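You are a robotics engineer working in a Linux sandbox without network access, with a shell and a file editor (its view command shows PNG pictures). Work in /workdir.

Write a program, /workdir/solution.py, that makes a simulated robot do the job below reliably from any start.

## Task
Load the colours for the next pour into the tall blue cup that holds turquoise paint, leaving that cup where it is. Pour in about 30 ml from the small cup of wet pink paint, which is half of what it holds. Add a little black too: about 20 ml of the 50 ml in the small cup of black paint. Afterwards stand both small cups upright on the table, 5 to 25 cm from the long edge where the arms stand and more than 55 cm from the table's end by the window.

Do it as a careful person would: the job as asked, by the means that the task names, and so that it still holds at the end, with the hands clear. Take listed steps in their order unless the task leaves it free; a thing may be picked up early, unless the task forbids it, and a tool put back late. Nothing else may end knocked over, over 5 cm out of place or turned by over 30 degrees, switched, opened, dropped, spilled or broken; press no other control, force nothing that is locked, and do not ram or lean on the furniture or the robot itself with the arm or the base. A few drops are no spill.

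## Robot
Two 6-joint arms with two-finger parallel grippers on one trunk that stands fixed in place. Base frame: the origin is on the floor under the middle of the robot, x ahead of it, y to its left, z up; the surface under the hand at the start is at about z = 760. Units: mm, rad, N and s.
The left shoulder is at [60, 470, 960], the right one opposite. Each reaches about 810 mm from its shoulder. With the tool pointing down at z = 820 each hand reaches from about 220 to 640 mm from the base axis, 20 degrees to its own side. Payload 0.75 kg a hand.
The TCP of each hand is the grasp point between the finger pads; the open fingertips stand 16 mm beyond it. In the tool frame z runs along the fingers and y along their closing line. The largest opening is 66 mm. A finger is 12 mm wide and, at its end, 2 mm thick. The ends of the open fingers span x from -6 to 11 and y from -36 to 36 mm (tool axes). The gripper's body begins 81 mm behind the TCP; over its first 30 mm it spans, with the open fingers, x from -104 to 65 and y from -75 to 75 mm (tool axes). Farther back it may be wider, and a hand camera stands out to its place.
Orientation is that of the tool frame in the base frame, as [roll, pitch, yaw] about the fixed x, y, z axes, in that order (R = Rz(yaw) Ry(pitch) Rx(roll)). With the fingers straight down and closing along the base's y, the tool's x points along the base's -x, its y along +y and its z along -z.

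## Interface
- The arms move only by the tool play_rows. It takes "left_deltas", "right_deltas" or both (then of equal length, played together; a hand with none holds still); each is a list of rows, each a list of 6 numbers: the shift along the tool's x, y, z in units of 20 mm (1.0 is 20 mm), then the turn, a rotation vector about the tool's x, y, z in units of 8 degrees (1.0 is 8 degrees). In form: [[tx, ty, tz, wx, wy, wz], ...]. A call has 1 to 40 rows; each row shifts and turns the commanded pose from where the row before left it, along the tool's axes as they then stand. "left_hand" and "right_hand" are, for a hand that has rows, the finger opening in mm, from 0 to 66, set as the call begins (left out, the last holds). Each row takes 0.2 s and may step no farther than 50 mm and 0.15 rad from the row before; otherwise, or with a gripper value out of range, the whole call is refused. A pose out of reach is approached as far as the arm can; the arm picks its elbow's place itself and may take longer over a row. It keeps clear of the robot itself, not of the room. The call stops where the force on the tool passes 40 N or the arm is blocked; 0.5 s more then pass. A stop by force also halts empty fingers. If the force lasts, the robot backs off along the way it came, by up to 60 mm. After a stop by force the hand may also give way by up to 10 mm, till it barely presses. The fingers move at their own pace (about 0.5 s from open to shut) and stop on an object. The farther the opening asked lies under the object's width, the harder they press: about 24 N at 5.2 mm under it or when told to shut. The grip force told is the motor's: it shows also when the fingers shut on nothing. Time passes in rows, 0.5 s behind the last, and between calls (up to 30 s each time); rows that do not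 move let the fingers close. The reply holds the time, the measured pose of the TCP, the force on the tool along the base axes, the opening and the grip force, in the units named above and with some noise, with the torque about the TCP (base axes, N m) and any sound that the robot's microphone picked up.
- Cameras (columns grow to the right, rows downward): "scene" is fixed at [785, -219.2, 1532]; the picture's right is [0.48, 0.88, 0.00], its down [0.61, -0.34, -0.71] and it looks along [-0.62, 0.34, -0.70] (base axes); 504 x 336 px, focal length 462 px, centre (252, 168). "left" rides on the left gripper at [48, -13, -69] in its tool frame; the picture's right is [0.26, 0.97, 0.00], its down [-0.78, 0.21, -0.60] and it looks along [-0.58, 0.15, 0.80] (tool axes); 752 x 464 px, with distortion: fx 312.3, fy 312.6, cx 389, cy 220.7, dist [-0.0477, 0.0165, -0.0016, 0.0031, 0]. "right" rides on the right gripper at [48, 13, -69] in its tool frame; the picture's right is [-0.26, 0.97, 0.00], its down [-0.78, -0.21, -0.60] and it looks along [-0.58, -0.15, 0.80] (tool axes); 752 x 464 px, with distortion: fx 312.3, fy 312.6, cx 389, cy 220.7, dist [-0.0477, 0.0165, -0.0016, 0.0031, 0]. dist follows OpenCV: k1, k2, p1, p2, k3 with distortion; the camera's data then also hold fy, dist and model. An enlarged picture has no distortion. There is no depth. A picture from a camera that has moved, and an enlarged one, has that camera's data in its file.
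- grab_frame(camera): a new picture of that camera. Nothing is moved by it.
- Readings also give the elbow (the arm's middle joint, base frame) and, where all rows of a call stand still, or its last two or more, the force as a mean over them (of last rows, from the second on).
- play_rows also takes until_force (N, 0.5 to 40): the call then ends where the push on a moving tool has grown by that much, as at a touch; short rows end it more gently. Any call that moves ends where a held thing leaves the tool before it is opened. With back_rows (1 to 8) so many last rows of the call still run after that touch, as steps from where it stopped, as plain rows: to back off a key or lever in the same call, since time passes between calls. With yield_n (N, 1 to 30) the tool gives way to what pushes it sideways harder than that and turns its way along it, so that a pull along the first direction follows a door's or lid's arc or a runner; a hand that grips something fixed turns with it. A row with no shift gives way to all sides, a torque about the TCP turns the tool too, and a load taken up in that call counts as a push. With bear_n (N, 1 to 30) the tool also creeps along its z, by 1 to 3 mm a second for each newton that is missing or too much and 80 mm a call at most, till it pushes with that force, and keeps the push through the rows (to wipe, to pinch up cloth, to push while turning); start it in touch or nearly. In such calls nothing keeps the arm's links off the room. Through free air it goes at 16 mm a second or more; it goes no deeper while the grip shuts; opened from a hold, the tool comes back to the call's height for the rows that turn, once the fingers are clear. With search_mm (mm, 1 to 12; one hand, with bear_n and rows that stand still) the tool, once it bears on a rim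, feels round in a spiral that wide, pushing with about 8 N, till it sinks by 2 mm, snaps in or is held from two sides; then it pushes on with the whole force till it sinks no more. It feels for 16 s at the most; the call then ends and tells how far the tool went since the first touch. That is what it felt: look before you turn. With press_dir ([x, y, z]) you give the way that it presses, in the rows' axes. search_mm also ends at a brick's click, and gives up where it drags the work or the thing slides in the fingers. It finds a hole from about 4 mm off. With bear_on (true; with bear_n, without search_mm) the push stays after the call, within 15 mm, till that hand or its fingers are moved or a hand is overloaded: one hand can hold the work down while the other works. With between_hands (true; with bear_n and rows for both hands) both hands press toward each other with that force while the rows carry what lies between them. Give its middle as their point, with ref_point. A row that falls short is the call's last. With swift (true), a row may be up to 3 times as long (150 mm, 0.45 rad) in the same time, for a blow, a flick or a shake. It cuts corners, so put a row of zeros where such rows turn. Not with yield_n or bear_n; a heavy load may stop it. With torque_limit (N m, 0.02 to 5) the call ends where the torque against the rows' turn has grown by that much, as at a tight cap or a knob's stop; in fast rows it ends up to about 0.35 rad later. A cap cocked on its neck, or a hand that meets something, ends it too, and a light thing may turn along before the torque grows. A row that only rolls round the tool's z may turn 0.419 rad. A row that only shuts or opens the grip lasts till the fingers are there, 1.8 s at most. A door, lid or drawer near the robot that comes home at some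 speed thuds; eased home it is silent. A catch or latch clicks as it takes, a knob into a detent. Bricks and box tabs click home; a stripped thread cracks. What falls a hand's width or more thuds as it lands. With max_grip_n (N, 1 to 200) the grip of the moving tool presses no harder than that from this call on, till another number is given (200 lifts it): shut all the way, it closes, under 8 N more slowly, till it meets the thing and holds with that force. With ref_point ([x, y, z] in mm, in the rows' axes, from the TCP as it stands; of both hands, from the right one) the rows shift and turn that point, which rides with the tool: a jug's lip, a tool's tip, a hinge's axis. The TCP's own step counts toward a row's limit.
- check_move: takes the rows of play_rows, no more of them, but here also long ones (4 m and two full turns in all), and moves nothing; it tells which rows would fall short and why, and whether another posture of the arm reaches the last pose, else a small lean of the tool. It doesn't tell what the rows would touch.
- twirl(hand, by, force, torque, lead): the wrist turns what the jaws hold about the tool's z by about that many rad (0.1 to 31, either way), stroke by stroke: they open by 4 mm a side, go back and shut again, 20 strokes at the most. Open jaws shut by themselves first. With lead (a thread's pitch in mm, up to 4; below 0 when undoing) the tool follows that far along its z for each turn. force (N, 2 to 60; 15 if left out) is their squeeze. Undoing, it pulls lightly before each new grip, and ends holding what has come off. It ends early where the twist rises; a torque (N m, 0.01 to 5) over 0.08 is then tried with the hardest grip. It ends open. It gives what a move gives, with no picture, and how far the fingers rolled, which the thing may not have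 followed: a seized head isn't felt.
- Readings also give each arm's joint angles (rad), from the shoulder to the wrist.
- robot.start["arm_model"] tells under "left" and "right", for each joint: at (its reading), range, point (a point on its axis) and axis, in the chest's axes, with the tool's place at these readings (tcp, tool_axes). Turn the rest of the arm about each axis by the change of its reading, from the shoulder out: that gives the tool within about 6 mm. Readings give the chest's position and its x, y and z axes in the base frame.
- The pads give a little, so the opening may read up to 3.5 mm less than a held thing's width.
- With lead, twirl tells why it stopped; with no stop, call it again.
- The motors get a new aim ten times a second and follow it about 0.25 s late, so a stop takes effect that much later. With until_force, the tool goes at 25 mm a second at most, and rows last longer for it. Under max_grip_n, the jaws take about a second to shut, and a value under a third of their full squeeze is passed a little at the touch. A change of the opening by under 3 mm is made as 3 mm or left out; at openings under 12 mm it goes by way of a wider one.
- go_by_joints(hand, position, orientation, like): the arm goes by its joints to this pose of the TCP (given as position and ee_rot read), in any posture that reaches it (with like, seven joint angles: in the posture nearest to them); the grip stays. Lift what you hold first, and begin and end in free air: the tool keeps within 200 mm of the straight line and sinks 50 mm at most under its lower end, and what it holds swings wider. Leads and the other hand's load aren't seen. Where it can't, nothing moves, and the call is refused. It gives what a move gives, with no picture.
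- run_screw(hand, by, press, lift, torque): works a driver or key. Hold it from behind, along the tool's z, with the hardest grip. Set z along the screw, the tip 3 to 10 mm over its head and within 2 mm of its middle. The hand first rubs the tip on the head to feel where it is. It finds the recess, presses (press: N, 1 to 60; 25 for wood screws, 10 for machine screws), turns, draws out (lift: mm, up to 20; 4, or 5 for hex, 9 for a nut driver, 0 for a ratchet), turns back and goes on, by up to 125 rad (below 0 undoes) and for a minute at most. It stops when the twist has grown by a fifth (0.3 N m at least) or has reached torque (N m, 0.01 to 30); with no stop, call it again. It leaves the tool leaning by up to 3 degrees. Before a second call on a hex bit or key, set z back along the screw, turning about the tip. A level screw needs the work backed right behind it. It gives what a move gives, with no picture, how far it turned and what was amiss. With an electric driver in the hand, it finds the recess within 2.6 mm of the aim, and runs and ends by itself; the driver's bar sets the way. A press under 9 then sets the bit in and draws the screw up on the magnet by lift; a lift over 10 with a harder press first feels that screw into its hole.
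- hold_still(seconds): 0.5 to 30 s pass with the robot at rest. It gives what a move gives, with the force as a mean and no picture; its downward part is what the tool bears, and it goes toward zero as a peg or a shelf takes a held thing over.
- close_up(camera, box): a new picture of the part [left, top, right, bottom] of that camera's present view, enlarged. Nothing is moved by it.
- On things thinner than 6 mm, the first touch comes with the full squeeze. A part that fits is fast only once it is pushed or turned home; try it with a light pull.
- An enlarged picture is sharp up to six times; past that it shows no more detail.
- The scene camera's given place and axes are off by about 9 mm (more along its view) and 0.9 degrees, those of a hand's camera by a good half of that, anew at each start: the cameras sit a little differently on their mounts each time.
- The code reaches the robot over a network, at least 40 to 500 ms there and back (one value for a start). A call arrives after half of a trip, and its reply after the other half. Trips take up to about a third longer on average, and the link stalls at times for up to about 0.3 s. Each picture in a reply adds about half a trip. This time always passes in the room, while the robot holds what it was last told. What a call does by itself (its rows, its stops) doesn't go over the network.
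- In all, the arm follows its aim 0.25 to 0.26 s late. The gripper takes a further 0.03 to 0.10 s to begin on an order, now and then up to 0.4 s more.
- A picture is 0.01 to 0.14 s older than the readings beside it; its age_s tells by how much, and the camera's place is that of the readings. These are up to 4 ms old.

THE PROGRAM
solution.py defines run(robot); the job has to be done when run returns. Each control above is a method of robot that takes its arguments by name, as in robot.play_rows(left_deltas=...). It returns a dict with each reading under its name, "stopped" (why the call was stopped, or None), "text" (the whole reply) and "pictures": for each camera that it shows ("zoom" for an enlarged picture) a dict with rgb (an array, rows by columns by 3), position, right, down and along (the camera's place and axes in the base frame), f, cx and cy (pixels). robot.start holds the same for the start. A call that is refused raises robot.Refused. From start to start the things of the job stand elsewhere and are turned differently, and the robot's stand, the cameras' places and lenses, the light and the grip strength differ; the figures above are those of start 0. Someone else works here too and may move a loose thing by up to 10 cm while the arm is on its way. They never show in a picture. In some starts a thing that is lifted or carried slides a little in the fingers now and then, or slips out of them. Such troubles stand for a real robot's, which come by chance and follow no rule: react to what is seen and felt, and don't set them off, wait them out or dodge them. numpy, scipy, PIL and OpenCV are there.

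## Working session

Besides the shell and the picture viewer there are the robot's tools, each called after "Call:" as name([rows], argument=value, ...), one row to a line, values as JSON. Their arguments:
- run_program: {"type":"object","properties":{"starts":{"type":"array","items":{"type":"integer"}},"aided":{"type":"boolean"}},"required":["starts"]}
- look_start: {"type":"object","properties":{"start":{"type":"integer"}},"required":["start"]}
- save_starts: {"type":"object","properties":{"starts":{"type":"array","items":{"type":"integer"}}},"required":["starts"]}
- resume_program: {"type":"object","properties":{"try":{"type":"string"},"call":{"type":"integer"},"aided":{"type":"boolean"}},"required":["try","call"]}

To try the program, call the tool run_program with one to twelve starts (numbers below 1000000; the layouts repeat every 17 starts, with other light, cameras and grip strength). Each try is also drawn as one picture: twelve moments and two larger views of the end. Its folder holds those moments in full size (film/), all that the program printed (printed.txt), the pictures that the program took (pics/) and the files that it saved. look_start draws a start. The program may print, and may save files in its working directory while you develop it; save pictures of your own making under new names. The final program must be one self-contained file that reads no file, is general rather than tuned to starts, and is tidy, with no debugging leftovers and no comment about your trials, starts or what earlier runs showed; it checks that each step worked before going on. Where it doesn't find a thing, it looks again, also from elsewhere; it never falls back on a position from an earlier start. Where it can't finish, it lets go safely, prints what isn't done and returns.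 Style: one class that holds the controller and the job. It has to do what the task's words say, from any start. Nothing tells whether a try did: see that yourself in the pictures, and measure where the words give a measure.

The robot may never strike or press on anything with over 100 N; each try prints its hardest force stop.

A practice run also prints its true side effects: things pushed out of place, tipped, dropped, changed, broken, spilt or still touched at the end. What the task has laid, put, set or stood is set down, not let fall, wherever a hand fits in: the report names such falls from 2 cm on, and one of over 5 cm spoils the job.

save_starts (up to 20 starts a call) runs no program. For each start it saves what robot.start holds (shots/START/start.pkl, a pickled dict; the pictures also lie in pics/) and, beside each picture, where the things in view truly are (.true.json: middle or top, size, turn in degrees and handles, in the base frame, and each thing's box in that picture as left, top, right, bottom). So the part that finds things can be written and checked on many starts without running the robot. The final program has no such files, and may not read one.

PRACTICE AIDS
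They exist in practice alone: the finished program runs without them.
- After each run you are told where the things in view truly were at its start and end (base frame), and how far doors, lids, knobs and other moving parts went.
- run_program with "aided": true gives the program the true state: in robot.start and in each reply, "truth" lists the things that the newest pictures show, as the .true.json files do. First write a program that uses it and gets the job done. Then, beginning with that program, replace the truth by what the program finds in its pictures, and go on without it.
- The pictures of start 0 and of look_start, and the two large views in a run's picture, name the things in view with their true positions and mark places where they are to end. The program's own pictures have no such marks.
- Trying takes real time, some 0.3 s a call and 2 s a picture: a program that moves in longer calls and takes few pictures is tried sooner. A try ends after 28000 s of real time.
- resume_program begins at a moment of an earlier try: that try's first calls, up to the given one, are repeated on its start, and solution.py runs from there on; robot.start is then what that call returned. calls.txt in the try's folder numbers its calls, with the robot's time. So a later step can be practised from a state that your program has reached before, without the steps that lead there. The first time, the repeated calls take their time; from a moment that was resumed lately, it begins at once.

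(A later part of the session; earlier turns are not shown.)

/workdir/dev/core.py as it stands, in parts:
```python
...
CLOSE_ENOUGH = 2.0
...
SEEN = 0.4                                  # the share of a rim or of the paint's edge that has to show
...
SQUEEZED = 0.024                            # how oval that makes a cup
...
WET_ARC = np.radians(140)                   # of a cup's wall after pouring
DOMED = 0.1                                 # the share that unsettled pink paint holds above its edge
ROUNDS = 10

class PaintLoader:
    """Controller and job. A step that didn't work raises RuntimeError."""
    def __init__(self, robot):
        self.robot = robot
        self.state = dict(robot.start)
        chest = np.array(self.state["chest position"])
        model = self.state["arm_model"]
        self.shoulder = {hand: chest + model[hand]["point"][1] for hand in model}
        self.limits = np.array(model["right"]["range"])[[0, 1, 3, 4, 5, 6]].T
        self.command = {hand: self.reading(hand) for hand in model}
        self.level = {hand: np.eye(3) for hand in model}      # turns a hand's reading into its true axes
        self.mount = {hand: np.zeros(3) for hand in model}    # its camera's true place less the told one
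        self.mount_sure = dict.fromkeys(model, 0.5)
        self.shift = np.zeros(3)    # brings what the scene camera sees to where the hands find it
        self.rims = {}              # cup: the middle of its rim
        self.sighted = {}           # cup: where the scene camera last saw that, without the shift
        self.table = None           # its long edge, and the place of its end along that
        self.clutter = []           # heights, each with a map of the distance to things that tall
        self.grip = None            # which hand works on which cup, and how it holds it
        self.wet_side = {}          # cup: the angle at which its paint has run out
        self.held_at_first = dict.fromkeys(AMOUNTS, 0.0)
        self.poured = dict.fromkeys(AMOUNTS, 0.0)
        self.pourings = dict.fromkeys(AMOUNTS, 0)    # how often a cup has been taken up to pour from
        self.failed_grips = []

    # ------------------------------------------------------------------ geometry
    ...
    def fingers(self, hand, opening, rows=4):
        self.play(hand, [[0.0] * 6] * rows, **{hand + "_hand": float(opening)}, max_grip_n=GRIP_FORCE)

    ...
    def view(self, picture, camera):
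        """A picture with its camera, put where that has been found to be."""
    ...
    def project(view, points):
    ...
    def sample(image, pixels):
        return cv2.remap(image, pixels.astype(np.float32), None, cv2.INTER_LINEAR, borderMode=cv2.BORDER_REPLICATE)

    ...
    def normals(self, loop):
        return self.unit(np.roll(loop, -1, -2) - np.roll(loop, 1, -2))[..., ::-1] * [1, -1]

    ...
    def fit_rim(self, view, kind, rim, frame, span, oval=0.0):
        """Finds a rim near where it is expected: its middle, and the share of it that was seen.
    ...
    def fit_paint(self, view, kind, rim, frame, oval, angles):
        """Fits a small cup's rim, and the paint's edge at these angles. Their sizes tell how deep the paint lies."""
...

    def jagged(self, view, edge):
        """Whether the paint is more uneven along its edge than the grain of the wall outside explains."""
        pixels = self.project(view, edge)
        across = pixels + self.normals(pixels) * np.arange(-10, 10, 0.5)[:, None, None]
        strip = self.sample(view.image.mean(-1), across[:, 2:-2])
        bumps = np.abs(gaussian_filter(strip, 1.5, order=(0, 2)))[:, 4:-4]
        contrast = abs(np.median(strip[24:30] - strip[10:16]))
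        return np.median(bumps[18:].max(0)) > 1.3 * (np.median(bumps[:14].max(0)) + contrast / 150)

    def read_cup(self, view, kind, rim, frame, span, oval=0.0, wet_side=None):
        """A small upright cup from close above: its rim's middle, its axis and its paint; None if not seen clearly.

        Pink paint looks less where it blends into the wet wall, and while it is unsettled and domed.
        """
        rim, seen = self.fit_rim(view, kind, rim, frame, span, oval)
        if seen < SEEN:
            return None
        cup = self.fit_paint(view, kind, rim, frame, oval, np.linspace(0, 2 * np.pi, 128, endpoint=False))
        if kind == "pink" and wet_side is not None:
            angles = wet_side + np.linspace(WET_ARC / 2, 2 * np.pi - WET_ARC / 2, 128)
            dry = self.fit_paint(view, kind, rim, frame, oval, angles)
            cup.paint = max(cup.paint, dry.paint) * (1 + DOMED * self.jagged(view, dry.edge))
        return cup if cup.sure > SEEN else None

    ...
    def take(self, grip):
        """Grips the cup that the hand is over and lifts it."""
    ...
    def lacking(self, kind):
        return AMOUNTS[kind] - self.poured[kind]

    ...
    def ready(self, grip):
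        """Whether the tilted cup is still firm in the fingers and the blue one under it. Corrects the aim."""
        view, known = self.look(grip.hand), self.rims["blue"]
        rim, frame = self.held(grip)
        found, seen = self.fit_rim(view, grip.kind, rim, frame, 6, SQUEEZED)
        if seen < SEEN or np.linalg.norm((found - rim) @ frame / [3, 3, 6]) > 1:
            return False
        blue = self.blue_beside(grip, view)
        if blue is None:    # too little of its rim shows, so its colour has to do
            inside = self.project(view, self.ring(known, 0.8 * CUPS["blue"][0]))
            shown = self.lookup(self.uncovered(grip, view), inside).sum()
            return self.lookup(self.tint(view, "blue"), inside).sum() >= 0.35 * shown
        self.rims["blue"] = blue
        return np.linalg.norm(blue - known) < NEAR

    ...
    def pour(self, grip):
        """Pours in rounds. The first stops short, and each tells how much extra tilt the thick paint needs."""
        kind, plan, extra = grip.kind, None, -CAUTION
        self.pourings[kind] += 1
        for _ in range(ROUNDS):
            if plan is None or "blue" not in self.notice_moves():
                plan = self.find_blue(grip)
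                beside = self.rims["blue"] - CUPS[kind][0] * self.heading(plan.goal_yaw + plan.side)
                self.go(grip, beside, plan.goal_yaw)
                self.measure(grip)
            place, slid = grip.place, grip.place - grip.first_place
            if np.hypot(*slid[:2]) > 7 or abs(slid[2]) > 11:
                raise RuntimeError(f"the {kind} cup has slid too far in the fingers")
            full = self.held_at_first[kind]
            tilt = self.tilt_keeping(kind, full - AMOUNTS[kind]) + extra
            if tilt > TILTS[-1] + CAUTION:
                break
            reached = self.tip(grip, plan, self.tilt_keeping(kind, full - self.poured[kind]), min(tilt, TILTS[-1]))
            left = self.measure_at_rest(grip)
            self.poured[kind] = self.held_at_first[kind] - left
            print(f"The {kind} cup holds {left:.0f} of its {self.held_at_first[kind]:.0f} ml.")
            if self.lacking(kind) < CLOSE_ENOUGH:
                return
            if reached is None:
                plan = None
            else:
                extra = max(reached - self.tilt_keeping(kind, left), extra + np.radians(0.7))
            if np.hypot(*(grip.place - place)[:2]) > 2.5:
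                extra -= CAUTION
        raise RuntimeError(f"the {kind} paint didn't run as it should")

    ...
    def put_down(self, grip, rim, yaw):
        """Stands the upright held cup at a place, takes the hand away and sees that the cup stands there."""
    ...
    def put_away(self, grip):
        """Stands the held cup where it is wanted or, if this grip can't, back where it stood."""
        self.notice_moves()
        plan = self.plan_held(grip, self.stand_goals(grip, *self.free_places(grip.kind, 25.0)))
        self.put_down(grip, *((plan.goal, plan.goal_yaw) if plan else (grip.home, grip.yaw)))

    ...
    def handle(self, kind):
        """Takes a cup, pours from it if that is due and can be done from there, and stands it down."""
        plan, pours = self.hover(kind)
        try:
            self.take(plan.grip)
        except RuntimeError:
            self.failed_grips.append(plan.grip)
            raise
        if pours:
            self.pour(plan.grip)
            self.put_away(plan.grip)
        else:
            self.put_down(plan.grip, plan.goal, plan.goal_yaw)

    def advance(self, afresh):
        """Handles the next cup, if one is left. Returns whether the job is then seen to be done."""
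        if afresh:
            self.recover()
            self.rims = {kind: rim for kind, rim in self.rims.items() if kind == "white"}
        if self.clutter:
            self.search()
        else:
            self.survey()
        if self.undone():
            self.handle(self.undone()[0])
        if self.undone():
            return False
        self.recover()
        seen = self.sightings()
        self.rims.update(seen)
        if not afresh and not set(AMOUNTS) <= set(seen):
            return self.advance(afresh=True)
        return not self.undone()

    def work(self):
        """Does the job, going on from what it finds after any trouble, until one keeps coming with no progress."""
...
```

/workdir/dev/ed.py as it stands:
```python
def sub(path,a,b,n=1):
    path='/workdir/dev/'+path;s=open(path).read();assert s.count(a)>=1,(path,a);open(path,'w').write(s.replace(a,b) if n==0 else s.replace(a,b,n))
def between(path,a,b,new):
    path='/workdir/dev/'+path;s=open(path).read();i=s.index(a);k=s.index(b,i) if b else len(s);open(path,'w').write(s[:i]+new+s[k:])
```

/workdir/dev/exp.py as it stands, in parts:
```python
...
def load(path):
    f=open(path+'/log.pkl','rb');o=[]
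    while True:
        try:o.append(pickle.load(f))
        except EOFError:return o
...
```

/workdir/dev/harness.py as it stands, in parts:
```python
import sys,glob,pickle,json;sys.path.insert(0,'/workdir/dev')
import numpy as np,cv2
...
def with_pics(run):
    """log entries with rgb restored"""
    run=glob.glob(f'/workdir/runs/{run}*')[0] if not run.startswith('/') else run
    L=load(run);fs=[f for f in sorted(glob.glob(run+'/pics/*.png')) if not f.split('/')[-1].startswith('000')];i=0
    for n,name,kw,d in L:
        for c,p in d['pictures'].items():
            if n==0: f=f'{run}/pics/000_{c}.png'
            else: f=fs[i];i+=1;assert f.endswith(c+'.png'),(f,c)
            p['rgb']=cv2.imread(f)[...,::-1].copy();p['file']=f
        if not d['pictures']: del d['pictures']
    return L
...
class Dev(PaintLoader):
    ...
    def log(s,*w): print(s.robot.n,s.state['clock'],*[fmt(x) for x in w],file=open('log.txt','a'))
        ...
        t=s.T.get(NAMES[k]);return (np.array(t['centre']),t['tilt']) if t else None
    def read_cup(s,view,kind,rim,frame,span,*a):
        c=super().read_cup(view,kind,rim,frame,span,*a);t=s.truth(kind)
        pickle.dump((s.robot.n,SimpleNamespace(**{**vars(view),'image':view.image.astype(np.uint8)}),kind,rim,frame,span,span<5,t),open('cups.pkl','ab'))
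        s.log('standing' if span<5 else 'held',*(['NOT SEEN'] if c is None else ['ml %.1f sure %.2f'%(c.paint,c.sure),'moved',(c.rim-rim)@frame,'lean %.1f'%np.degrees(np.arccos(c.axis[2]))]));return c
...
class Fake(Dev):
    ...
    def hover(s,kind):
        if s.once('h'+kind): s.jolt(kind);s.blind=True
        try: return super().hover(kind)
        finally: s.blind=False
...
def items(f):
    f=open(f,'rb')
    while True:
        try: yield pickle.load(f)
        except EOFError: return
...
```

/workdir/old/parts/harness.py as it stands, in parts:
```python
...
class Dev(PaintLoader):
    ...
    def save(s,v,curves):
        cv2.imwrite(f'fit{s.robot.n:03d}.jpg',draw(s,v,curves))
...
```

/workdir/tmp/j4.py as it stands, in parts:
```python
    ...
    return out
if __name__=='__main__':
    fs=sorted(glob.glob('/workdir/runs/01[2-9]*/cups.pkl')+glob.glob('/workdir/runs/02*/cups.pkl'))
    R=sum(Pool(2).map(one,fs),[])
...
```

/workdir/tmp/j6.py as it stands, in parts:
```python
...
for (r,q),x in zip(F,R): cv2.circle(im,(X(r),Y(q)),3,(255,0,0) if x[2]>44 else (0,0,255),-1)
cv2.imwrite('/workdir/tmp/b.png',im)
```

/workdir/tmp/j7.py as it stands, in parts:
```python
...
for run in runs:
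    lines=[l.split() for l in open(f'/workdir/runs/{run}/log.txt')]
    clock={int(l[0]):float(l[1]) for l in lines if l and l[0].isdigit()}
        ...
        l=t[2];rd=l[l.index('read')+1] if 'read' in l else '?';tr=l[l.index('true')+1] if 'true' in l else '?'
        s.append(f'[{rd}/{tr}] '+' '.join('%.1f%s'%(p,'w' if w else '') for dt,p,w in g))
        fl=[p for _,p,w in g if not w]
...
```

```bash
cd /workdir; cat > tmp/j8.py <<'EOF'
import sys;sys.path.insert(0,'/workdir/dev')
from harness import *
from multiprocessing import Pool
import os
j=PaintLoader.__new__(PaintLoader)
def one(f):
    out=[];run=f.split('/')[-2]
    if not os.path.exists(f'/workdir/runs/{run}/log.txt'): return out
    L=load('/workdir/runs/'+run)
    lines=[l.split() for l in open(f'/workdir/runs/{run}/log.txt')]
    sides=[(int(l[0]),' '.join(l)) for l in lines if len(l)>3 and l[2]=='plan' and l[3]=='pink']
    tilts=[(int(l[0]),l) for l in lines if len(l)>2 and l[2]=='tilt']
    for n,v,kind,rim,frame,span,standing,t in items(f):
        if kind!='pink' or standing or not tilts or n<tilts[0][0]: continue
        side=np.radians(float([s for m,s in sides if m<n][-1].replace(']',' ').replace('[',' ').split()[-1]))
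        v.image=v.image.astype(np.float32)
        rim,seen=j.fit_rim(v,kind,rim,frame,span,SQUEEZED)
        if seen<SEEN: continue
        cup=j.fit_paint(v,kind,rim,frame,SQUEEZED,np.linspace(0,2*np.pi,128,endpoint=False))
        dry=j.fit_paint(v,kind,rim,frame,SQUEEZED,side+np.linspace(WET_ARC/2,2*np.pi-WET_ARC/2,128))
        pixels=j.project(v,dry.edge);m=j.project(v,cup.edge).mean(0).astype(int)-100
        if m.min()<0: continue
        l=[l for k,l in tilts if k<n][-1]
        out.append((run,n,(cup.paint,dry.paint,j.jagged(v,dry.edge),l[0],l[l.index('read')+1],l[l.index('true')+1]),pixels-m,v.image[m[1]:m[1]+200,m[0]:m[0]+200].astype(np.uint8)))
    return out
if __name__=='__main__':
    fs=sorted(glob.glob('/workdir/runs/01[7-9]*/cups.pkl')+glob.glob('/workdir/runs/02*/cups.pkl'))
    R=sum(Pool(2).map(one,fs),[])
    pickle.dump(R,open('/workdir/tmp/j8.pkl','wb'));print(len(R))
EOF
time python tmp/j8.py; cat > tmp/j9.py <<'EOF'
import sys;sys.path.insert(0,'/workdir/dev')
from harness import *
j=PaintLoader.__new__(PaintLoader)
R=pickle.load(open('/workdir/tmp/j8.pkl','rb'))
def feats(pixels,im):
    g=im.astype(np.float32).mean(-1)
    across=pixels+j.normals(pixels)*np.arange(-10,10,.5)[:,None,None]
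    strip=j.sample(g,across[:,2:-2])
    bumps=np.abs(gaussian_filter(strip,1.5,order=(0,2)))[:,4:-4]
    contrast=abs(np.median(strip[24:30]-strip[10:16]))
    r=np.median(bumps[18:].max(0))/(np.median(bumps[:14].max(0))+contrast/150)
    ls=-gaussian_filter(np.log(strip+10),(1.5,1.2),order=(1,0))
    k=ls[10:30].argmin(0)+10;c=np.arange(len(k))
    a,b,d=ls[k-1,c],ls[k,c],ls[k+1,c];pos=(k+0.5*(a-d)/(a-2*b+d+1e-9).clip(1e-6)).clip(8,32)/2
    rough=np.median(np.abs(pos-gaussian_filter(pos,4)))
    return r,rough
F=np.array([feats(p,im) for _,_,_,p,im in R]);np.save('/workdir/tmp/Fp.npy',F)
im=np.full((700,900,3),255,np.uint8)
X=lambda r:int(50+800*(np.log(r)-np.log(.3))/(np.log(15)-np.log(.3)));Y=lambda q:int(650-600*(np.log(q+1e-3)-np.log(.01))/(np.log(2)-np.log(.01)))
for r in (.5,1,1.3,2,3,5,10): cv2.line(im,(X(r),0),(X(r),700),(200,200,200));cv2.putText(im,str(r),(X(r),690),0,.5,0)
for q in (.02,.05,.1,.15,.2,.3,.5,1): cv2.line(im,(0,Y(q)),(900,Y(q)),(200,200,200));cv2.putText(im,str(q),(0,Y(q)),0,.5,0)
for (r,q),x in zip(F,R): cv2.circle(im,(X(r),Y(q)),3,(0,0,255),-1)
cv2.imwrite('/workdir/tmp/b.png',im)
last=None
for x,f in zip(R,F):
    c,d,jg,k,rd,tr=x[2]
    if (x[0],k)!=last: print('\n',x[0][1:3],x[0][9:],f'[{rd}/{tr}]',end=' ');last=(x[0],k)
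    print('%.1f%s'%(max(c,d)*(1+.1*jg),'w' if jg else ''),end=' ')
EOF
python tmp/j9.py
```

```text
247

 17 1 [52.0/50] 47.6 47.8 
 17 1 [61.0/59] 32.1 32.3 
 17 1 [62.3/61] 29.0w 28.4w 28.5w 26.8w 
 17 10 [52.4/54] 36.6 36.8 
 17 10 [56.2/58] 29.3 29.7 29.5 
 17 13 [52.5/52] 38.0w 44.5w 41.6w 41.6w 
 17 13 [56.7/57] 35.8 35.9 
 17 13 [60.1/60] 30.1 30.1 30.5 
 17 16 [52.8/55] 40.0 39.9 
 17 16 [58.5/60] 24.9w 29.2w 29.2w 26.3w 
 17 5 [52.7/55] 38.3 38.4 38.7 
 17 8 [51.9/51] 47.9w 47.9w 
 17 8 [58.8/56] 38.3w 38.3w 34.2w 33.7w 33.3w 
 17 8 [52.0/52] 36.6 36.6 
 17 8 [55.9/56] 34.7 34.6 
 17 8 [58.6/58] 31.1 31.1 31.5 
 18 12 [52.1/54] 39.0 38.9 39.1 
 18 12 [56.8/59] 31.4 31.5 31.5 
 18 12 [58.2/60] 25.5w 28.5w 27.3w 28.7w 28.1 
 18 15 [52.4/51] 43.5w 47.7w 46.9w 46.9w 47.0w 
 18 15 [61.2/60] 31.0 30.9 
 18 15 [62.3/61] 27.4 27.3 27.3 
 18 16 [52.6/54] 40.7 40.6 40.6 
 18 16 [58.2/60] 30.6 30.0 29.9 30.0 
 18 2 [52.2/51] 43.6w 47.6w 47.9w 47.2 
 18 2 [61.3/60] 30.7 30.7 31.5 
 18 5 [52.5/58] 30.1w 31.3w 30.1w 30.1w 31.0w 
 18 6 [52.2/53] 43.0 43.1 43.1 
 18 6 [58.9/60] 30.9 31.0 31.2 
 18 7 [52.5/51] 44.3w 49.3w 48.2w 48.5w 45.2w 
 18 7 [62.2/61] 29.5 29.6 29.8 
 18 9 [52.3/53] 42.9 43.1 43.0 
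 18 9 [59.1/60] 31.3 31.3 31.4 
 19 0 [52.4/50] 48.8w 51.7w 48.2w 50.5w 48.6w 
 19 0 [62.7/61] 27.0w 31.8w 31.2w 31.2w 27.5w 
 19 15 [52.2/48] 52.0w 52.6w 53.3w 52.1w 46.4w 
 19 15 [63.7/60] 31.0 31.4 31.4 
 19 5 [52.2/55] 32.7w 36.0w 35.9w 36.1w 
 19 5 [55.7/58] 31.7 31.7 31.7 
 19 5 [57.3/57] 32.6w 31.3w 31.3 31.5 
 19 5 [59.0/58] 29.0w 30.0w 30.1w 29.3 
 19 6 [51.9/53] 39.9w 41.7w 43.5w 43.9w 43.7w 
 19 6 [58.9/59] 31.6 31.7 
 19 6 [60.0/60] 22.8w 29.5w 29.9w 28.0w 
 19 7 [52.4/51] 43.7w 47.7w 47.0w 46.9w 
 19 7 [60.9/60] 31.3 31.4 
 19 7 [62.0/60] 27.9 28.1 28.3 
 19 9 [52.1/52] 43.7 43.9 
 19 9 [59.4/60] 30.7 30.6 30.6 
 21 51 [52.2/50] 45.6 45.6 
 21 51 [60.7/58] 29.7 29.7 29.9 
 21 52 [52.1/48] 53.7w 54.0w 
 21 52 [64.1/57] 37.9w 38.1w 36.7w 37.5 37.2 
 21 52 [52.4/52] 36.5 36.4 
 21 52 [56.1/54] 37.5w 34.2w 34.0w 
 21 52 [58.3/56] 35.5w 32.5w 32.5w 32.1w 34.6 34.2 
 21 52 [52.1/49] 34.3 34.3 
 21 52 [54.5/52] 34.4 34.4 
 21 52 [57.0/54] 33.2w 33.5w 
 21 52 [59.0/56] 33.9w 32.6w 32.4w 
 21 52 [60.9/58] 31.5w 30.0w 29.8w 30.0w 
 21 56 [52.3/54] 41.4 41.6 
 21 56 [58.4/60] 30.6 30.4 30.7 
 21 58 [52.1/51] 42.8 42.7 
 21 58 [58.9/58] 31.3 31.3 31.5 
 22 15 [52.4/51] 45.1 45.0 
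 22 15 [60.3/59] 31.7 31.7 
 22 15 [61.7/60] 28.3 28.3 28.9 
 22 52 [52.0/51] 46.6 46.6 46.6 
 22 52 [60.7/59] 24.2 29.1w 29.2w 29.6w 
 22 56 [52.4/54] 41.1 41.1 
 22 56 [58.5/60] 30.7 30.8 31.1 
 22 7 [52.2/51] 44.3 44.3 
 22 7 [59.7/58] 30.0 30.0 30.2 
 24 58 [52.3/51] 44.7 44.9 
 24 58 [60.3/59] 31.7 31.9 
 24 58 [61.5/60] 28.3 28.5 28.7 
 24 63 [52.3/54] 42.1w 42.2w 
 24 63 [59.2/61] 29.2w 30.5w 29.5w 29.1w 27.0w 
real	1m23.356s
user	2m38.121s
sys	0m2.679s
```

View /workdir/tmp/b.png

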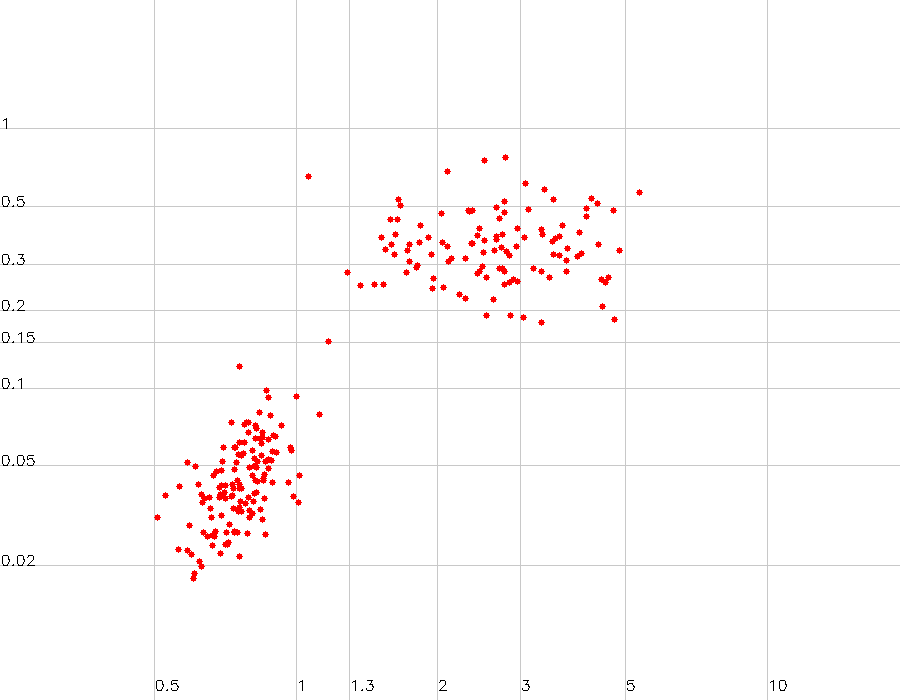

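```bash
cd /workdir; cat > tmp/e2.py <<'EOF'
import sys;sys.path.insert(0,'/workdir/dev')
from ed import sub,between
f='core.py'
between(f,"DOMED = 0.1","ROUNDS =",'''DOMED = {"pink": 0.1, "black": 0.05}        # the share that unsettled paint holds above its edge
''')
between(f,"    def jagged(","    def read_cup(",'''    def jagged(self, view, kind, edge):
        """Whether the paint's outline is uneven, as it is while the paint is unsettled."""
        pixels, step = self.project(view, edge), 0.1
        across = pixels + self.normals(pixels) * np.arange(-10, 10, step)[:, None, None]
        strip = np.log(self.sample(view.image.mean(-1), across[:, 2:-2]) + 10)
        rise = gaussian_filter(-strip if kind == "black" else strip, (0.75 / step, 1.2), order=(1, 0))
        outline = step * rise[50:-50].argmax(0)
        return np.median(np.abs(outline - gaussian_filter(outline, 4))) > 0.16

''')
sub(f,"""        Pink paint looks less where it blends into the wet wall, and while it is unsettled and domed.
""","""        Paint looks less while it is unsettled and domed, and pink paint also where it blends into the wet wall.
""")
sub(f,"""        if kind == "pink" and wet_side is not None:
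            angles = wet_side + np.linspace(WET_ARC / 2, 2 * np.pi - WET_ARC / 2, 128)
            dry = self.fit_paint(view, kind, rim, frame, oval, angles)
            cup.paint = max(cup.paint, dry.paint) * (1 + DOMED * self.jagged(view, dry.edge))
""","""        if wet_side is not None:
            angles = wet_side + np.linspace(WET_ARC / 2, 2 * np.pi - WET_ARC / 2, 128)
            clear = self.fit_paint(view, kind, rim, frame, oval, angles) if kind == "pink" else cup
            cup.paint = max(cup.paint, clear.paint) * (1 + DOMED[kind] * self.jagged(view, kind, clear.edge))
""")
sub(f,'''        """Pours in rounds. The first stops short, and each tells how much extra tilt the thick paint needs."""
''','''        """Pours in rounds. The first stops short, and each tells how much extra tilt the thick paint needs.

        Returns whether that is finished; it isn't if the cup has slid too far in the fingers to go on.
        """
''')
sub(f,'''                raise RuntimeError(f"the {kind} cup has slid too far in the fingers")
''','''                return False
''')
sub(f,'''            if self.lacking(kind) < CLOSE_ENOUGH:
                return
''','''            if self.lacking(kind) < CLOSE_ENOUGH:
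                return True
''')
between(f,"""        plan, pours = self.hover(kind)
        try:""","    def advance(",'''        plan, pours = self.hover(kind)
        grip = plan.grip
        self.failed_grips.append(grip)    # until it has served
        self.take(grip)
        if not pours:
            self.put_down(grip, plan.goal, plan.goal_yaw)
        elif self.pour(grip):
            self.put_away(grip)
        else:
            print(f"Setting the {kind} cup back, as it has slid in the fingers.")
            self.put_down(grip, grip.home, grip.yaw)
        self.failed_grips.pop()

''')
sub(f,"        self.failed_grips = []\n","        self.failed_grips = []      # others are preferred to these\n")
EOF
python tmp/e2.py; awk 'length>120' dev/core.py; cat > tmp/j10.py <<'EOF'
import sys;sys.path.insert(0,'/workdir/dev')
from harness import *
j=PaintLoader.__new__(PaintLoader)
def rough(pixels,im,kind):
    step=.1
    across=pixels+j.normals(pixels)*np.arange(-10,10,step)[:,None,None]
    strip=np.log(j.sample(im.astype(np.float32).mean(-1),across[:,2:-2])+10)
    rise=gaussian_filter(-strip if kind=='black' else strip,(.75/step,1.2),order=(1,0))
    o=step*rise[50:-50].argmax(0);return np.median(np.abs(o-gaussian_filter(o,4)))
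for kind,f,g in(('black','j4','F'),('pink','j8','Fp')):
    R=pickle.load(open(f'/workdir/tmp/{f}.pkl','rb'));F=np.load(f'/workdir/tmp/{g}.npy')
    k=np.array([kind=='pink' or r[2]<44 for r in R]);r=np.array([rough(x[3],x[4],kind) for x in R])[k];w=(F[:,1]>.17)[k]
    print(kind,'flat top',np.sort(r[~w])[-6:].round(2),'wavy low',np.sort(r[w])[:6].round(2))
EOF
python tmp/j10.py; sed -n '/def plan_next/,/def hover/p' dev/core.py
```

```text
black flat top [0.2 0.2 0.2 0.2 0.2 0.6] wavy low [0.1 0.2 0.2 0.2 0.2 0.2]
pink flat top [0.1 0.1 0.1 0.1 0.1 0.3] wavy low [0.2 0.2 0.2 0.2 0.2 0.2]
    def plan_next(self, kind):
        """How to take a cup and where to: to the blue cup, to a handier place for that, or to its final place."""
        rim = self.rims[kind]
        if not self.pour_due(kind):
            places, plan = self.free_places(kind, 25.0), None
        else:
            plan = self.plan_pick(kind, rim, self.pour_goals)
            if plan and plan.ease > TIGHT:
                return plan, True
            places = self.handier_places(kind)
        move = self.plan_pick(kind, rim, lambda grip: self.stand_goals(grip, *places)) if len(places[0]) else None
        if plan and (move is None or move.ease < 1.5 * plan.ease):
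            return plan, True
        if move is None:
            raise RuntimeError(f"no hand can take the {kind} cup where it has to go")
        return move, False

    def hover(self, kind):
```

```bash
cd /workdir; cat > tmp/j10.py <<'EOF'
import sys;sys.path.insert(0,'/workdir/dev')
from harness import *
np.set_printoptions(precision=3,linewidth=200)
j=PaintLoader.__new__(PaintLoader)
def rough(pixels,im,kind,a,b):
    step=.1
    across=pixels+j.normals(pixels)*np.arange(-10,10,step)[:,None,None]
    strip=np.log(j.sample(im.astype(np.float32).mean(-1),across[:,2:-2])+10)
    rise=gaussian_filter(-strip if kind=='black' else strip,(.75/step,a),order=(1,0))
    o=step*rise[50:-50].argmax(0);return np.median(np.abs(o-gaussian_filter(o,b)))
for a,b in((1.2,4),(.8,3),(.8,4),(1,3),(.6,3)):
  for kind,f,g in(('black','j4','F'),('pink','j8','Fp')):
    R=pickle.load(open(f'/workdir/tmp/{f}.pkl','rb'));F=np.load(f'/workdir/tmp/{g}.npy')
    k=np.array([kind=='pink' or r[2]<44 for r in R]);r=np.array([rough(x[3],x[4],kind,a,b) for x in R])[k];w=(F[:,1]>.17)[k]
    print(a,b,kind,'flat top',np.sort(r[~w])[-10:],'wavy low',np.sort(r[w])[:10])
EOF
python tmp/j10.py
```

```text
1.2 4 black flat top [0.179 0.181 0.185 0.193 0.197 0.202 0.206 0.212 0.22  0.612] wavy low [0.153 0.183 0.189 0.208 0.216 0.217 0.234 0.238 0.243 0.256]
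1.2 4 pink flat top [0.08  0.083 0.086 0.091 0.096 0.096 0.1   0.106 0.118 0.338] wavy low [0.171 0.175 0.182 0.192 0.194 0.197 0.221 0.232 0.234 0.238]
0.8 3 black flat top [0.123 0.124 0.13  0.134 0.134 0.135 0.146 0.146 0.16  0.357] wavy low [0.22  0.221 0.232 0.234 0.234 0.243 0.264 0.265 0.276 0.29 ]
0.8 3 pink flat top [0.08  0.081 0.082 0.085 0.085 0.087 0.089 0.089 0.118 0.155] wavy low [0.195 0.206 0.21  0.224 0.231 0.237 0.238 0.248 0.248 0.248]
0.8 4 black flat top [0.193 0.2   0.202 0.209 0.211 0.225 0.229 0.246 0.255 0.63 ] wavy low [0.24  0.26  0.275 0.283 0.289 0.3   0.3   0.302 0.307 0.31 ]
0.8 4 pink flat top [0.098 0.098 0.099 0.102 0.103 0.107 0.116 0.12  0.144 0.343] wavy low [0.225 0.239 0.24  0.242 0.275 0.277 0.278 0.278 0.278 0.302]
1 3 black flat top [0.113 0.115 0.121 0.126 0.126 0.132 0.137 0.137 0.141 0.359] wavy low [0.167 0.2   0.21  0.214 0.217 0.223 0.224 0.226 0.228 0.241]
1 3 pink flat top [0.071 0.072 0.072 0.073 0.074 0.077 0.079 0.079 0.108 0.157] wavy low [0.173 0.178 0.193 0.195 0.196 0.206 0.208 0.214 0.217 0.217]
0.6 3 black flat top [0.148 0.15  0.153 0.155 0.159 0.179 0.18  0.207 0.221 0.37 ] wavy low [0.295 0.305 0.306 0.31  0.313 0.321 0.33  0.34  0.345 0.347]
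0.6 3 pink flat top [0.091 0.092 0.105 0.106 0.108 0.109 0.113 0.118 0.127 0.165] wavy low [0.254 0.257 0.258 0.269 0.269 0.269 0.27  0.281 0.283 0.287]
```

```bash
cd /workdir; python - <<'EOF'
import sys;sys.path.insert(0,'/workdir/dev')
from ed import sub
sub('core.py',"(0.75 / step, 1.2)","(0.75 / step, 0.8)")
sub('core.py',"gaussian_filter(outline, 4))) > 0.16","gaussian_filter(outline, 3))) > 0.18")
EOF
cat > solution.py <<'EOF'
import sys;sys.path.insert(0,'/workdir/dev')
import harness,core
def run(robot): harness.Dev(robot).work()
EOF
```

```text
(no output)
```

Call:
run_program(starts=[64,51,63,60], aided=true)

```text
start 64: the program ran to its end; ended at 382 s after 181 calls; force stops 0; side effects: none; picture: runs/025_start64/film.png
truly, at the start (base frame, mm): used cup with dried pink paint middle [439.0, 157.0, 790.0], turned -42.0 degrees; blue rinsing cup middle [481.0, 31.0, 815.0], turned -19.0 degrees; table front edge top [355.0, 450.0, 760.0], turned -90.0 degrees; small paint cup middle [403.0, -89.0, 788.0], turned 140.0 degrees; black paint bottle nozzle cap middle [693.0, 150.0, 978.0], turned -105.0 degrees; white mixing cup middle [600.0, -10.0, 808.0], turned -90.0 degrees; black paint bottle middle [693.0, 150.0, 864.0], turned -105.0 degrees; wooden stir stick middle [580.0, -120.0, 761.0], turned -8.0 degrees
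truly, at the end (base frame, mm): used cup with dried pink paint middle [418.0, 170.0, 790.0], turned -39.0 degrees; blue rinsing cup middle [481.0, 31.0, 815.0], turned -19.0 degrees; table front edge top [355.0, 450.0, 760.0], turned -90.0 degrees; small paint cup middle [424.0, 321.0, 788.0], turned -166.0 degrees; microfibre cloth middle [351.0, -481.0, 762.0], its own corners [[195.0, -312.0, 740.0], [195.0, -635.0, 737.0], [506.0, -643.0, 763.0], [508.0, -320.0, 765.0]], 100% lying open; sponge middle [564.0, -369.0, 776.0]
The pink cup holds 49 of its 59 ml.
The pink cup holds 33 of its 59 ml.
The pink cup holds 29 of its 59 ml.
The black cup holds 34 of its 47 ml.
The black cup holds 26 of its 47 ml.
Trouble: no hand can take the black cup where it has to go.
Trouble: no hand can take the black cup where it has to go.
Trouble: no hand can take the black cup where it has to go.
Poured 30 ml of pink paint.
Poured 21 ml of black paint.
Not done: the black cup isn't seen standing where it is wanted.

start 51: the program ran to its end; ended at 342 s after 150 calls; force stops 0; side effects: none; picture: runs/025_start51/film.png
truly, at the start (base frame, mm): used cup with dried pink paint middle [337.0, 358.0, 790.0], turned -115.0 degrees; blue rinsing cup middle [447.0, 109.0, 815.0], turned 21.0 degrees; table front edge top [405.0, 500.0, 760.0], turned -90.0 degrees; small paint cup middle [337.0, -91.0, 788.0], turned -13.0 degrees; black paint bottle nozzle cap middle [627.0, 200.0, 978.0], turned -105.0 degrees; black paint bottle middle [627.0, 200.0, 864.0], turned -105.0 degrees
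truly, at the end (base frame, mm): used cup with dried pink paint middle [384.0, 368.0, 790.0], turned -139.0 degrees; blue rinsing cup middle [447.0, 109.0, 815.0], turned 21.0 degrees; table front edge top [405.0, 500.0, 760.0], turned -90.0 degrees; small paint cup middle [366.0, 492.0, 788.0], turned -16.0 degrees; microfibre cloth middle [401.0, -431.0, 762.0], its own corners [[245.0, -262.0, 740.0], [246.0, -585.0, 737.0], [556.0, -593.0, 763.0], [558.0, -270.0, 765.0]], 100% lying open
The pink cup holds 45 of its 59 ml.
The pink cup holds 28 of its 59 ml.
The black cup holds 37 of its 48 ml.
The black cup holds 30 of its 48 ml.
The black cup holds 28 of its 48 ml.
Poured 32 ml of pink paint.
Poured 20 ml of black paint.

start 63: the program ran to its end; ended at 317 s after 146 calls; force stops 0; side effects: none; picture: runs/025_start63/film.png
truly, at the start (base frame, mm): used cup with dried pink paint middle [399.0, 149.0, 790.0], turned 48.0 degrees; blue rinsing cup middle [422.0, 10.0, 815.0], turned 134.0 degrees; table front edge top [455.0, 400.0, 760.0], turned -90.0 degrees; small paint cup middle [359.0, -113.0, 788.0], turned -151.0 degrees; black paint bottle nozzle cap middle [655.0, 100.0, 978.0], turned -105.0 degrees; black paint bottle middle [655.0, 100.0, 864.0], turned -105.0 degrees
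truly, at the end (base frame, mm): used cup with dried pink paint middle [418.0, 159.0, 790.0], turned 58.0 degrees; blue rinsing cup middle [422.0, 10.0, 815.0], turned 134.0 degrees; table front edge top [455.0, 400.0, 760.0], turned -90.0 degrees; small paint cup middle [523.0, -85.0, 788.0], turned -179.0 degrees; microfibre cloth middle [451.0, -531.0, 762.0], its own corners [[295.0, -362.0, 740.0], [295.0, -685.0, 737.0], [606.0, -693.0, 763.0], [608.0, -370.0, 765.0]], 100% lying open
The pink cup holds 35 of its 60 ml.
The pink cup holds 27 of its 60 ml.
The black cup holds 40 of its 48 ml.
The black cup holds 29 of its 48 ml.
Poured 33 ml of pink paint.
Poured 20 ml of black paint.

start 60: the program ran to its end; ended at 350 s after 161 calls; force stops 0; side effects: none; picture: runs/025_start60/film.png
truly, at the start (base frame, mm): used cup with dried pink paint middle [528.0, 178.0, 790.0], turned -95.0 degrees; blue rinsing cup middle [487.0, 65.0, 815.0], turned 150.0 degrees; table front edge top [405.0, 400.0, 760.0], turned -90.0 degrees; small paint cup middle [325.0, -79.0, 788.0], turned 6.0 degrees; black paint bottle nozzle cap middle [648.0, 100.0, 978.0], turned -105.0 degrees; black paint bottle middle [648.0, 100.0, 864.0], turned -105.0 degrees
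truly, at the end (base frame, mm): used cup with dried pink paint middle [472.0, 236.0, 790.0], turned -64.0 degrees; blue rinsing cup middle [487.0, 65.0, 815.0], turned 150.0 degrees; table front edge top [405.0, 400.0, 760.0], turned -90.0 degrees; small paint cup middle [378.0, -106.0, 788.0], turned 25.0 degrees; microfibre cloth middle [401.0, -531.0, 762.0], its own corners [[245.0, -362.0, 740.0], [245.0, -685.0, 737.0], [556.0, -693.0, 763.0], [558.0, -370.0, 765.0]], 100% lying open
The pink cup holds 37 of its 59 ml.
The pink cup holds 35 of its 59 ml.
The pink cup holds 31 of its 59 ml.
The black cup holds 38 of its 49 ml.
The black cup holds 30 of its 49 ml.
Poured 28 ml of pink paint.
Poured 19 ml of black paint.
```

```bash
cd /workdir; cp old/core_022.py solution.py; tail -32 runs/025_start64/log.txt | cut -c1-170; tail -30 runs/025_start64/calls.txt | tr '\n' ';'; grep -E "shift|plan" runs/025_start64/log.txt
```

```text
116 240.7 held ml 47.2 sure 0.91 moved [-0.37  0.17 -0.2 ] lean 2.6
118 244.0 blue [-0.5 -3.6  0. ] err [1.52 0.43 1.49]
118 244.0 ready True
121 250.2 tilt - read 48.8 true 50 off blue [-1.  -2.8  2.6]
124 264.4 held ml 34.3 sure 0.98 moved [0.27 0.1  0.17] lean 1.0
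126 273.6 held ml 34.3 sure 0.97 moved [ 0.06 -0.15 -0.04] lean 1.1
127 273.6 scene blue 0.78 [1.4 4.6 0. ]
127 273.6 scene pink 0.96 [1.7 3.9 0. ]
129 277.7 blue [0.95 0.27 0.  ] err [2.5 0.7 1.5]
129 277.7 ready True
132 283.3 tilt - read 53.3 true 55 off blue [-0.9 -2.3  2. ]
135 297.7 held ml 26.5 sure 0.97 moved [-0.12 -0.05 -0.07] lean 1.0
137 306.9 held ml 26.5 sure 0.97 moved [ 0.22 -0.1  -0.04] lean 1.1
138 306.9 scene blue 0.79 [-1.7  4.6  0. ]
138 306.9 scene pink 0.95 [1.7 3.9 0. ]
141 314.7 held ml 26.6 sure 0.86 moved [-0.46 -0.12 -0.16] lean 0.8
148 325.5 standing ml 24.9 sure 0.85 moved [ 0.12  0.02 -0.23] lean 2.3
148 325.5 standing ml 25.0 sure 0.85 moved [-0.22  0.11 -0.23] lean 2.6
148 325.5 level [ 4.5 -0.4 -0.1] mount [-0.8 -2.5  2.7] 0.94 err [-4.7  4.  -0. ]
154 337.6 scene blue 0.95 [-1.7  4.6  0. ]
154 337.6 scene pink 0.52 [6.1 1.7 0. ]
154 337.6 scene black 0.41 [ 138. -132.    0.]
162 346.9 scene blue 0.94 [-1.71  1.43  0.  ]
162 346.9 scene pink 0.95 [8.4 8.4 0. ]
162 346.9 scene black 0.79 [0. 0. 0.]
171 361.6 scene blue 0.94 [-1.71  1.43  0.  ]
171 361.6 scene pink 0.95 [-2.7  1.7  0. ]
171 361.6 scene black 0.79 [0. 0. 0.]
180 376.3 scene blue 0.94 [-1.71  1.43  0.  ]
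180 376.3 scene pink 0.95 [8.4 8.4 0. ]
180 376.3 scene black 0.79 [2. 4. 0.]
181 382.3 final [859.  193.3] [162.  485.7]
152 335.2 s play_rows;153 337.6 s go_by_joints;154 337.7 s grab_frame;155 338.1 s grab_frame;156 341.6 s go_by_joints;157 341.7 s grab_frame;158 343.8 s play_rows;159 343.9 s grab_frame;160 346.9 s play_rows;161 347.1 s grab_frame;162 350.1 s grab_frame;163 352.9 s go_by_joints;164 353.0 s grab_frame;165 356.5 s go_by_joints;166 356.6 s grab_frame;167 358.6 s play_rows;168 358.8 s grab_frame;169 361.6 s play_rows;170 361.8 s grab_frame;171 364.9 s grab_frame;172 367.6 s go_by_joints;173 367.8 s grab_frame;174 371.3 s go_by_joints;175 371.4 s grab_frame;176 373.5 s play_rows;177 373.6 s grab_frame;178 376.3 s play_rows;179 376.4 s grab_frame;180 379.5 s grab_frame;181 382.3 s go_by_joints;15 22.5 plan pink True left 1 0.99 [ 5. 10. 30.]
31 46.0 shift [-12.2 -15.1  -2.6]
38 56.8 shift [ -8.9 -13.7  -2.6]
90 203.5 plan black True left 1 0.66 [-40.  10.  30.]
107 225.4 shift [ -1.9 -22.5   1.5]
114 238.1 shift [ -4.1 -12.5   1.5]
```

View /workdir/runs/025_start64/film.png

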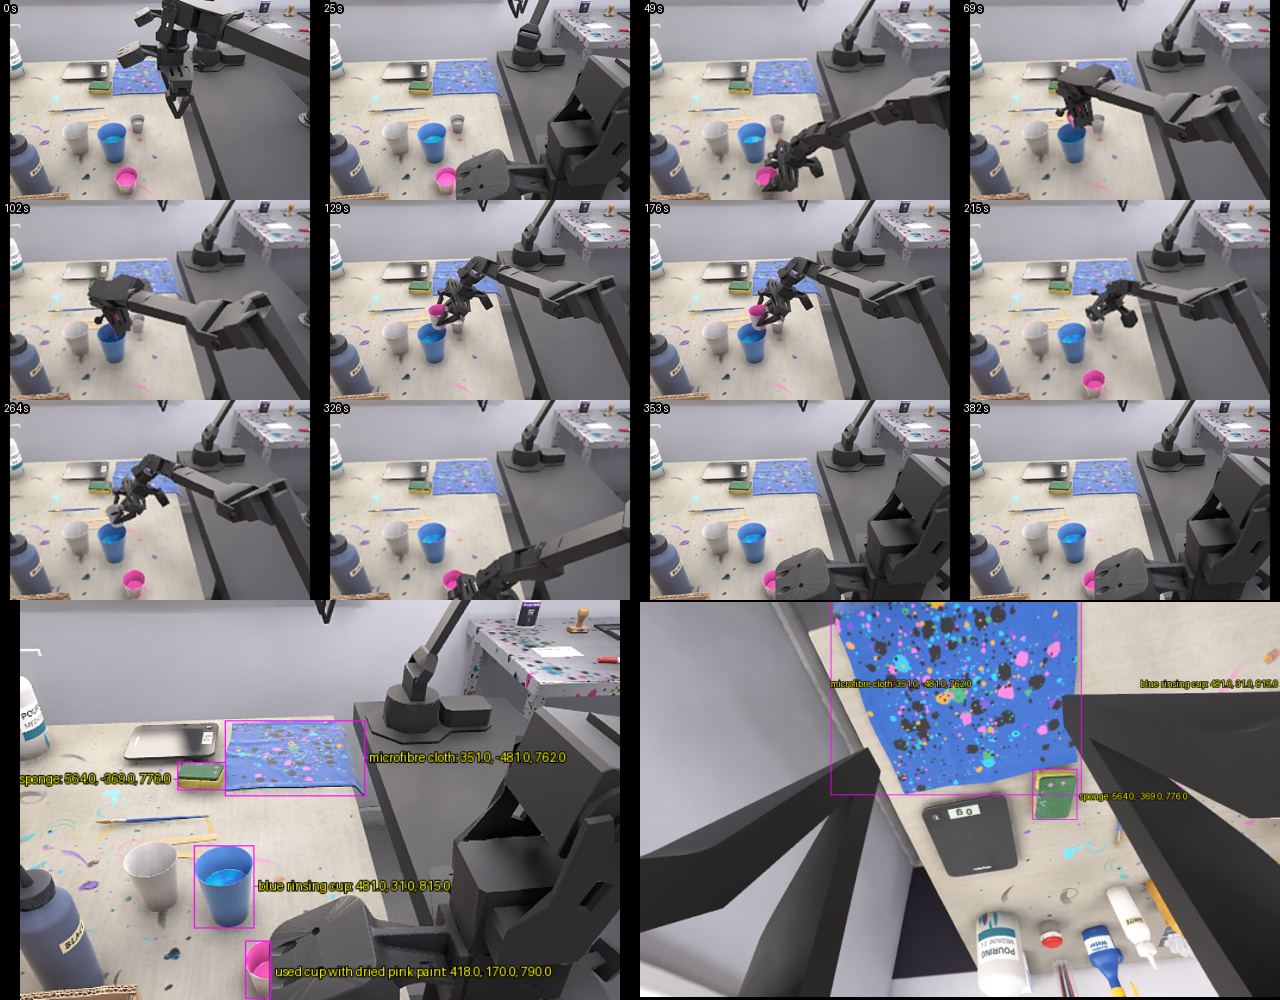

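```bash
cd /workdir; cat dev/exp.py | head -60; ls tmp/rp | head
```

```text
import pickle,numpy as np
from kin import *
np.set_printoptions(precision=1,suppress=True,linewidth=200)
class Log:
    def __init__(s,robot):
        s.r=robot;s.start=robot.start;s.Refused=robot.Refused;s.n=0;s.f=open('log.pkl','wb');s.put('start',{},robot.start)
    def put(s,name,kw,r):
        d={k:v for k,v in r.items() if k!='pictures'};d['pictures']={c:{k:v for k,v in p.items() if k!='rgb'} for c,p in r.get('pictures',{}).items()}
        pickle.dump((s.n,name,kw,d),s.f);s.f.flush()
    def __getattr__(s,name):
        def call(**kw):
            s.n+=1;r=getattr(s.r,name)(**kw);s.put(name,kw,r);return r
        return call
def load(path):
    f=open(path+'/log.pkl','rb');o=[]
    while True:
        try:o.append(pickle.load(f))
        except EOFError:return o
class Exp:
    def __init__(s,robot):
        s.robot=Log(robot);s.st=dict(robot.start);s.cmd={h:s.pose(h) for h in SH};s.T={}
        s.note(robot.start)
    def note(s,r):
        s.st.update(r)
        for t in r.get('truth',[]): s.T[t['name']]={k:t.get(k) for k in t if k not in ('name','size','box','foot_top_z')}
        if r.get('stopped'): print('STOP',r['stopped'])
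        if 'out of reach' in r['text']: raise SystemExit([l for l in r['text'].split('\n') if 'out of reach' in l])
        return r
    def pose(s,h): return np.array(s.st[h+'_position']),Rot.from_euler('xyz',s.st[h+'_ee_rot']).as_matrix()
    def joints(s,h,P,R,br):
        q,_=ik(h,P,R,br)
        s.note(s.robot.go_by_joints(hand=h,position=list(map(float,P)),orientation=list(map(float,Rot.from_matrix(R).as_euler('xyz'))),like=like(h,q)))
        s.cmd[h]=(P,R);s.rep(h,P,R)
    def rep(s,h,P,R):
        p,r=s.pose(h);print(s.robot.n,s.st['clock'],'err',p-P,np.degrees(Rot.from_matrix(r@R.T).as_rotvec()),'F',s.st[h+'_ft_force'],s.st[h+'_width'],s.st[h+'_gripper_force'])
    def go(s,h,poses,mm=20,deg=5,still=0,**kw):
        rows=[];p,r=s.cmd[h]
        for P,R in poses:
            w=Rot.from_matrix(r.T@R).as_rotvec();n=max(1,int(np.ceil(max(np.linalg.norm(P-p)/mm,np.degrees(np.linalg.norm(w))/deg))))
            d=(P-p)/n
            for k in range(n):
                rows.append([float(v) for v in (*(r.T@d/20),*(np.degrees(w/n)/8))]);r=r@Rot.from_rotvec(w/n).as_matrix()
            p,r=P,R
        rows+=[[0.]*6]*still
        for k in range(0,len(rows),40): s.note(s.robot.play_rows(**{h+'_deltas':rows[k:k+40]},**kw))
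        s.cmd[h]=(p,r);s.rep(h,p,r)
    def shot(s,c): return s.note(s.robot.grab_frame(camera=c))['pictures'][c]
    def zoom(s,c,box): return s.note(s.robot.close_up(camera=c,box=[int(v) for v in box]))['pictures']['zoom']
    def scene_zoom(s,P,mm):
        c=s.robot.start['pictures']['scene'];d=P-c['position'];z=d@c['along'];u=c['cx']+c['f']*d@c['right']/z;v=c['cy']+c['f']*d@c['down']/z;k=mm*c['f']/z
        return s.zoom('scene',[max(0,u-1.5*k),max(0,v-k),min(504,u+1.5*k),min(336,v+k)])
017_start1
017_start10
017_start13
017_start16
017_start5
017_start8
018_start12
018_start15
018_start16
018_start2
```

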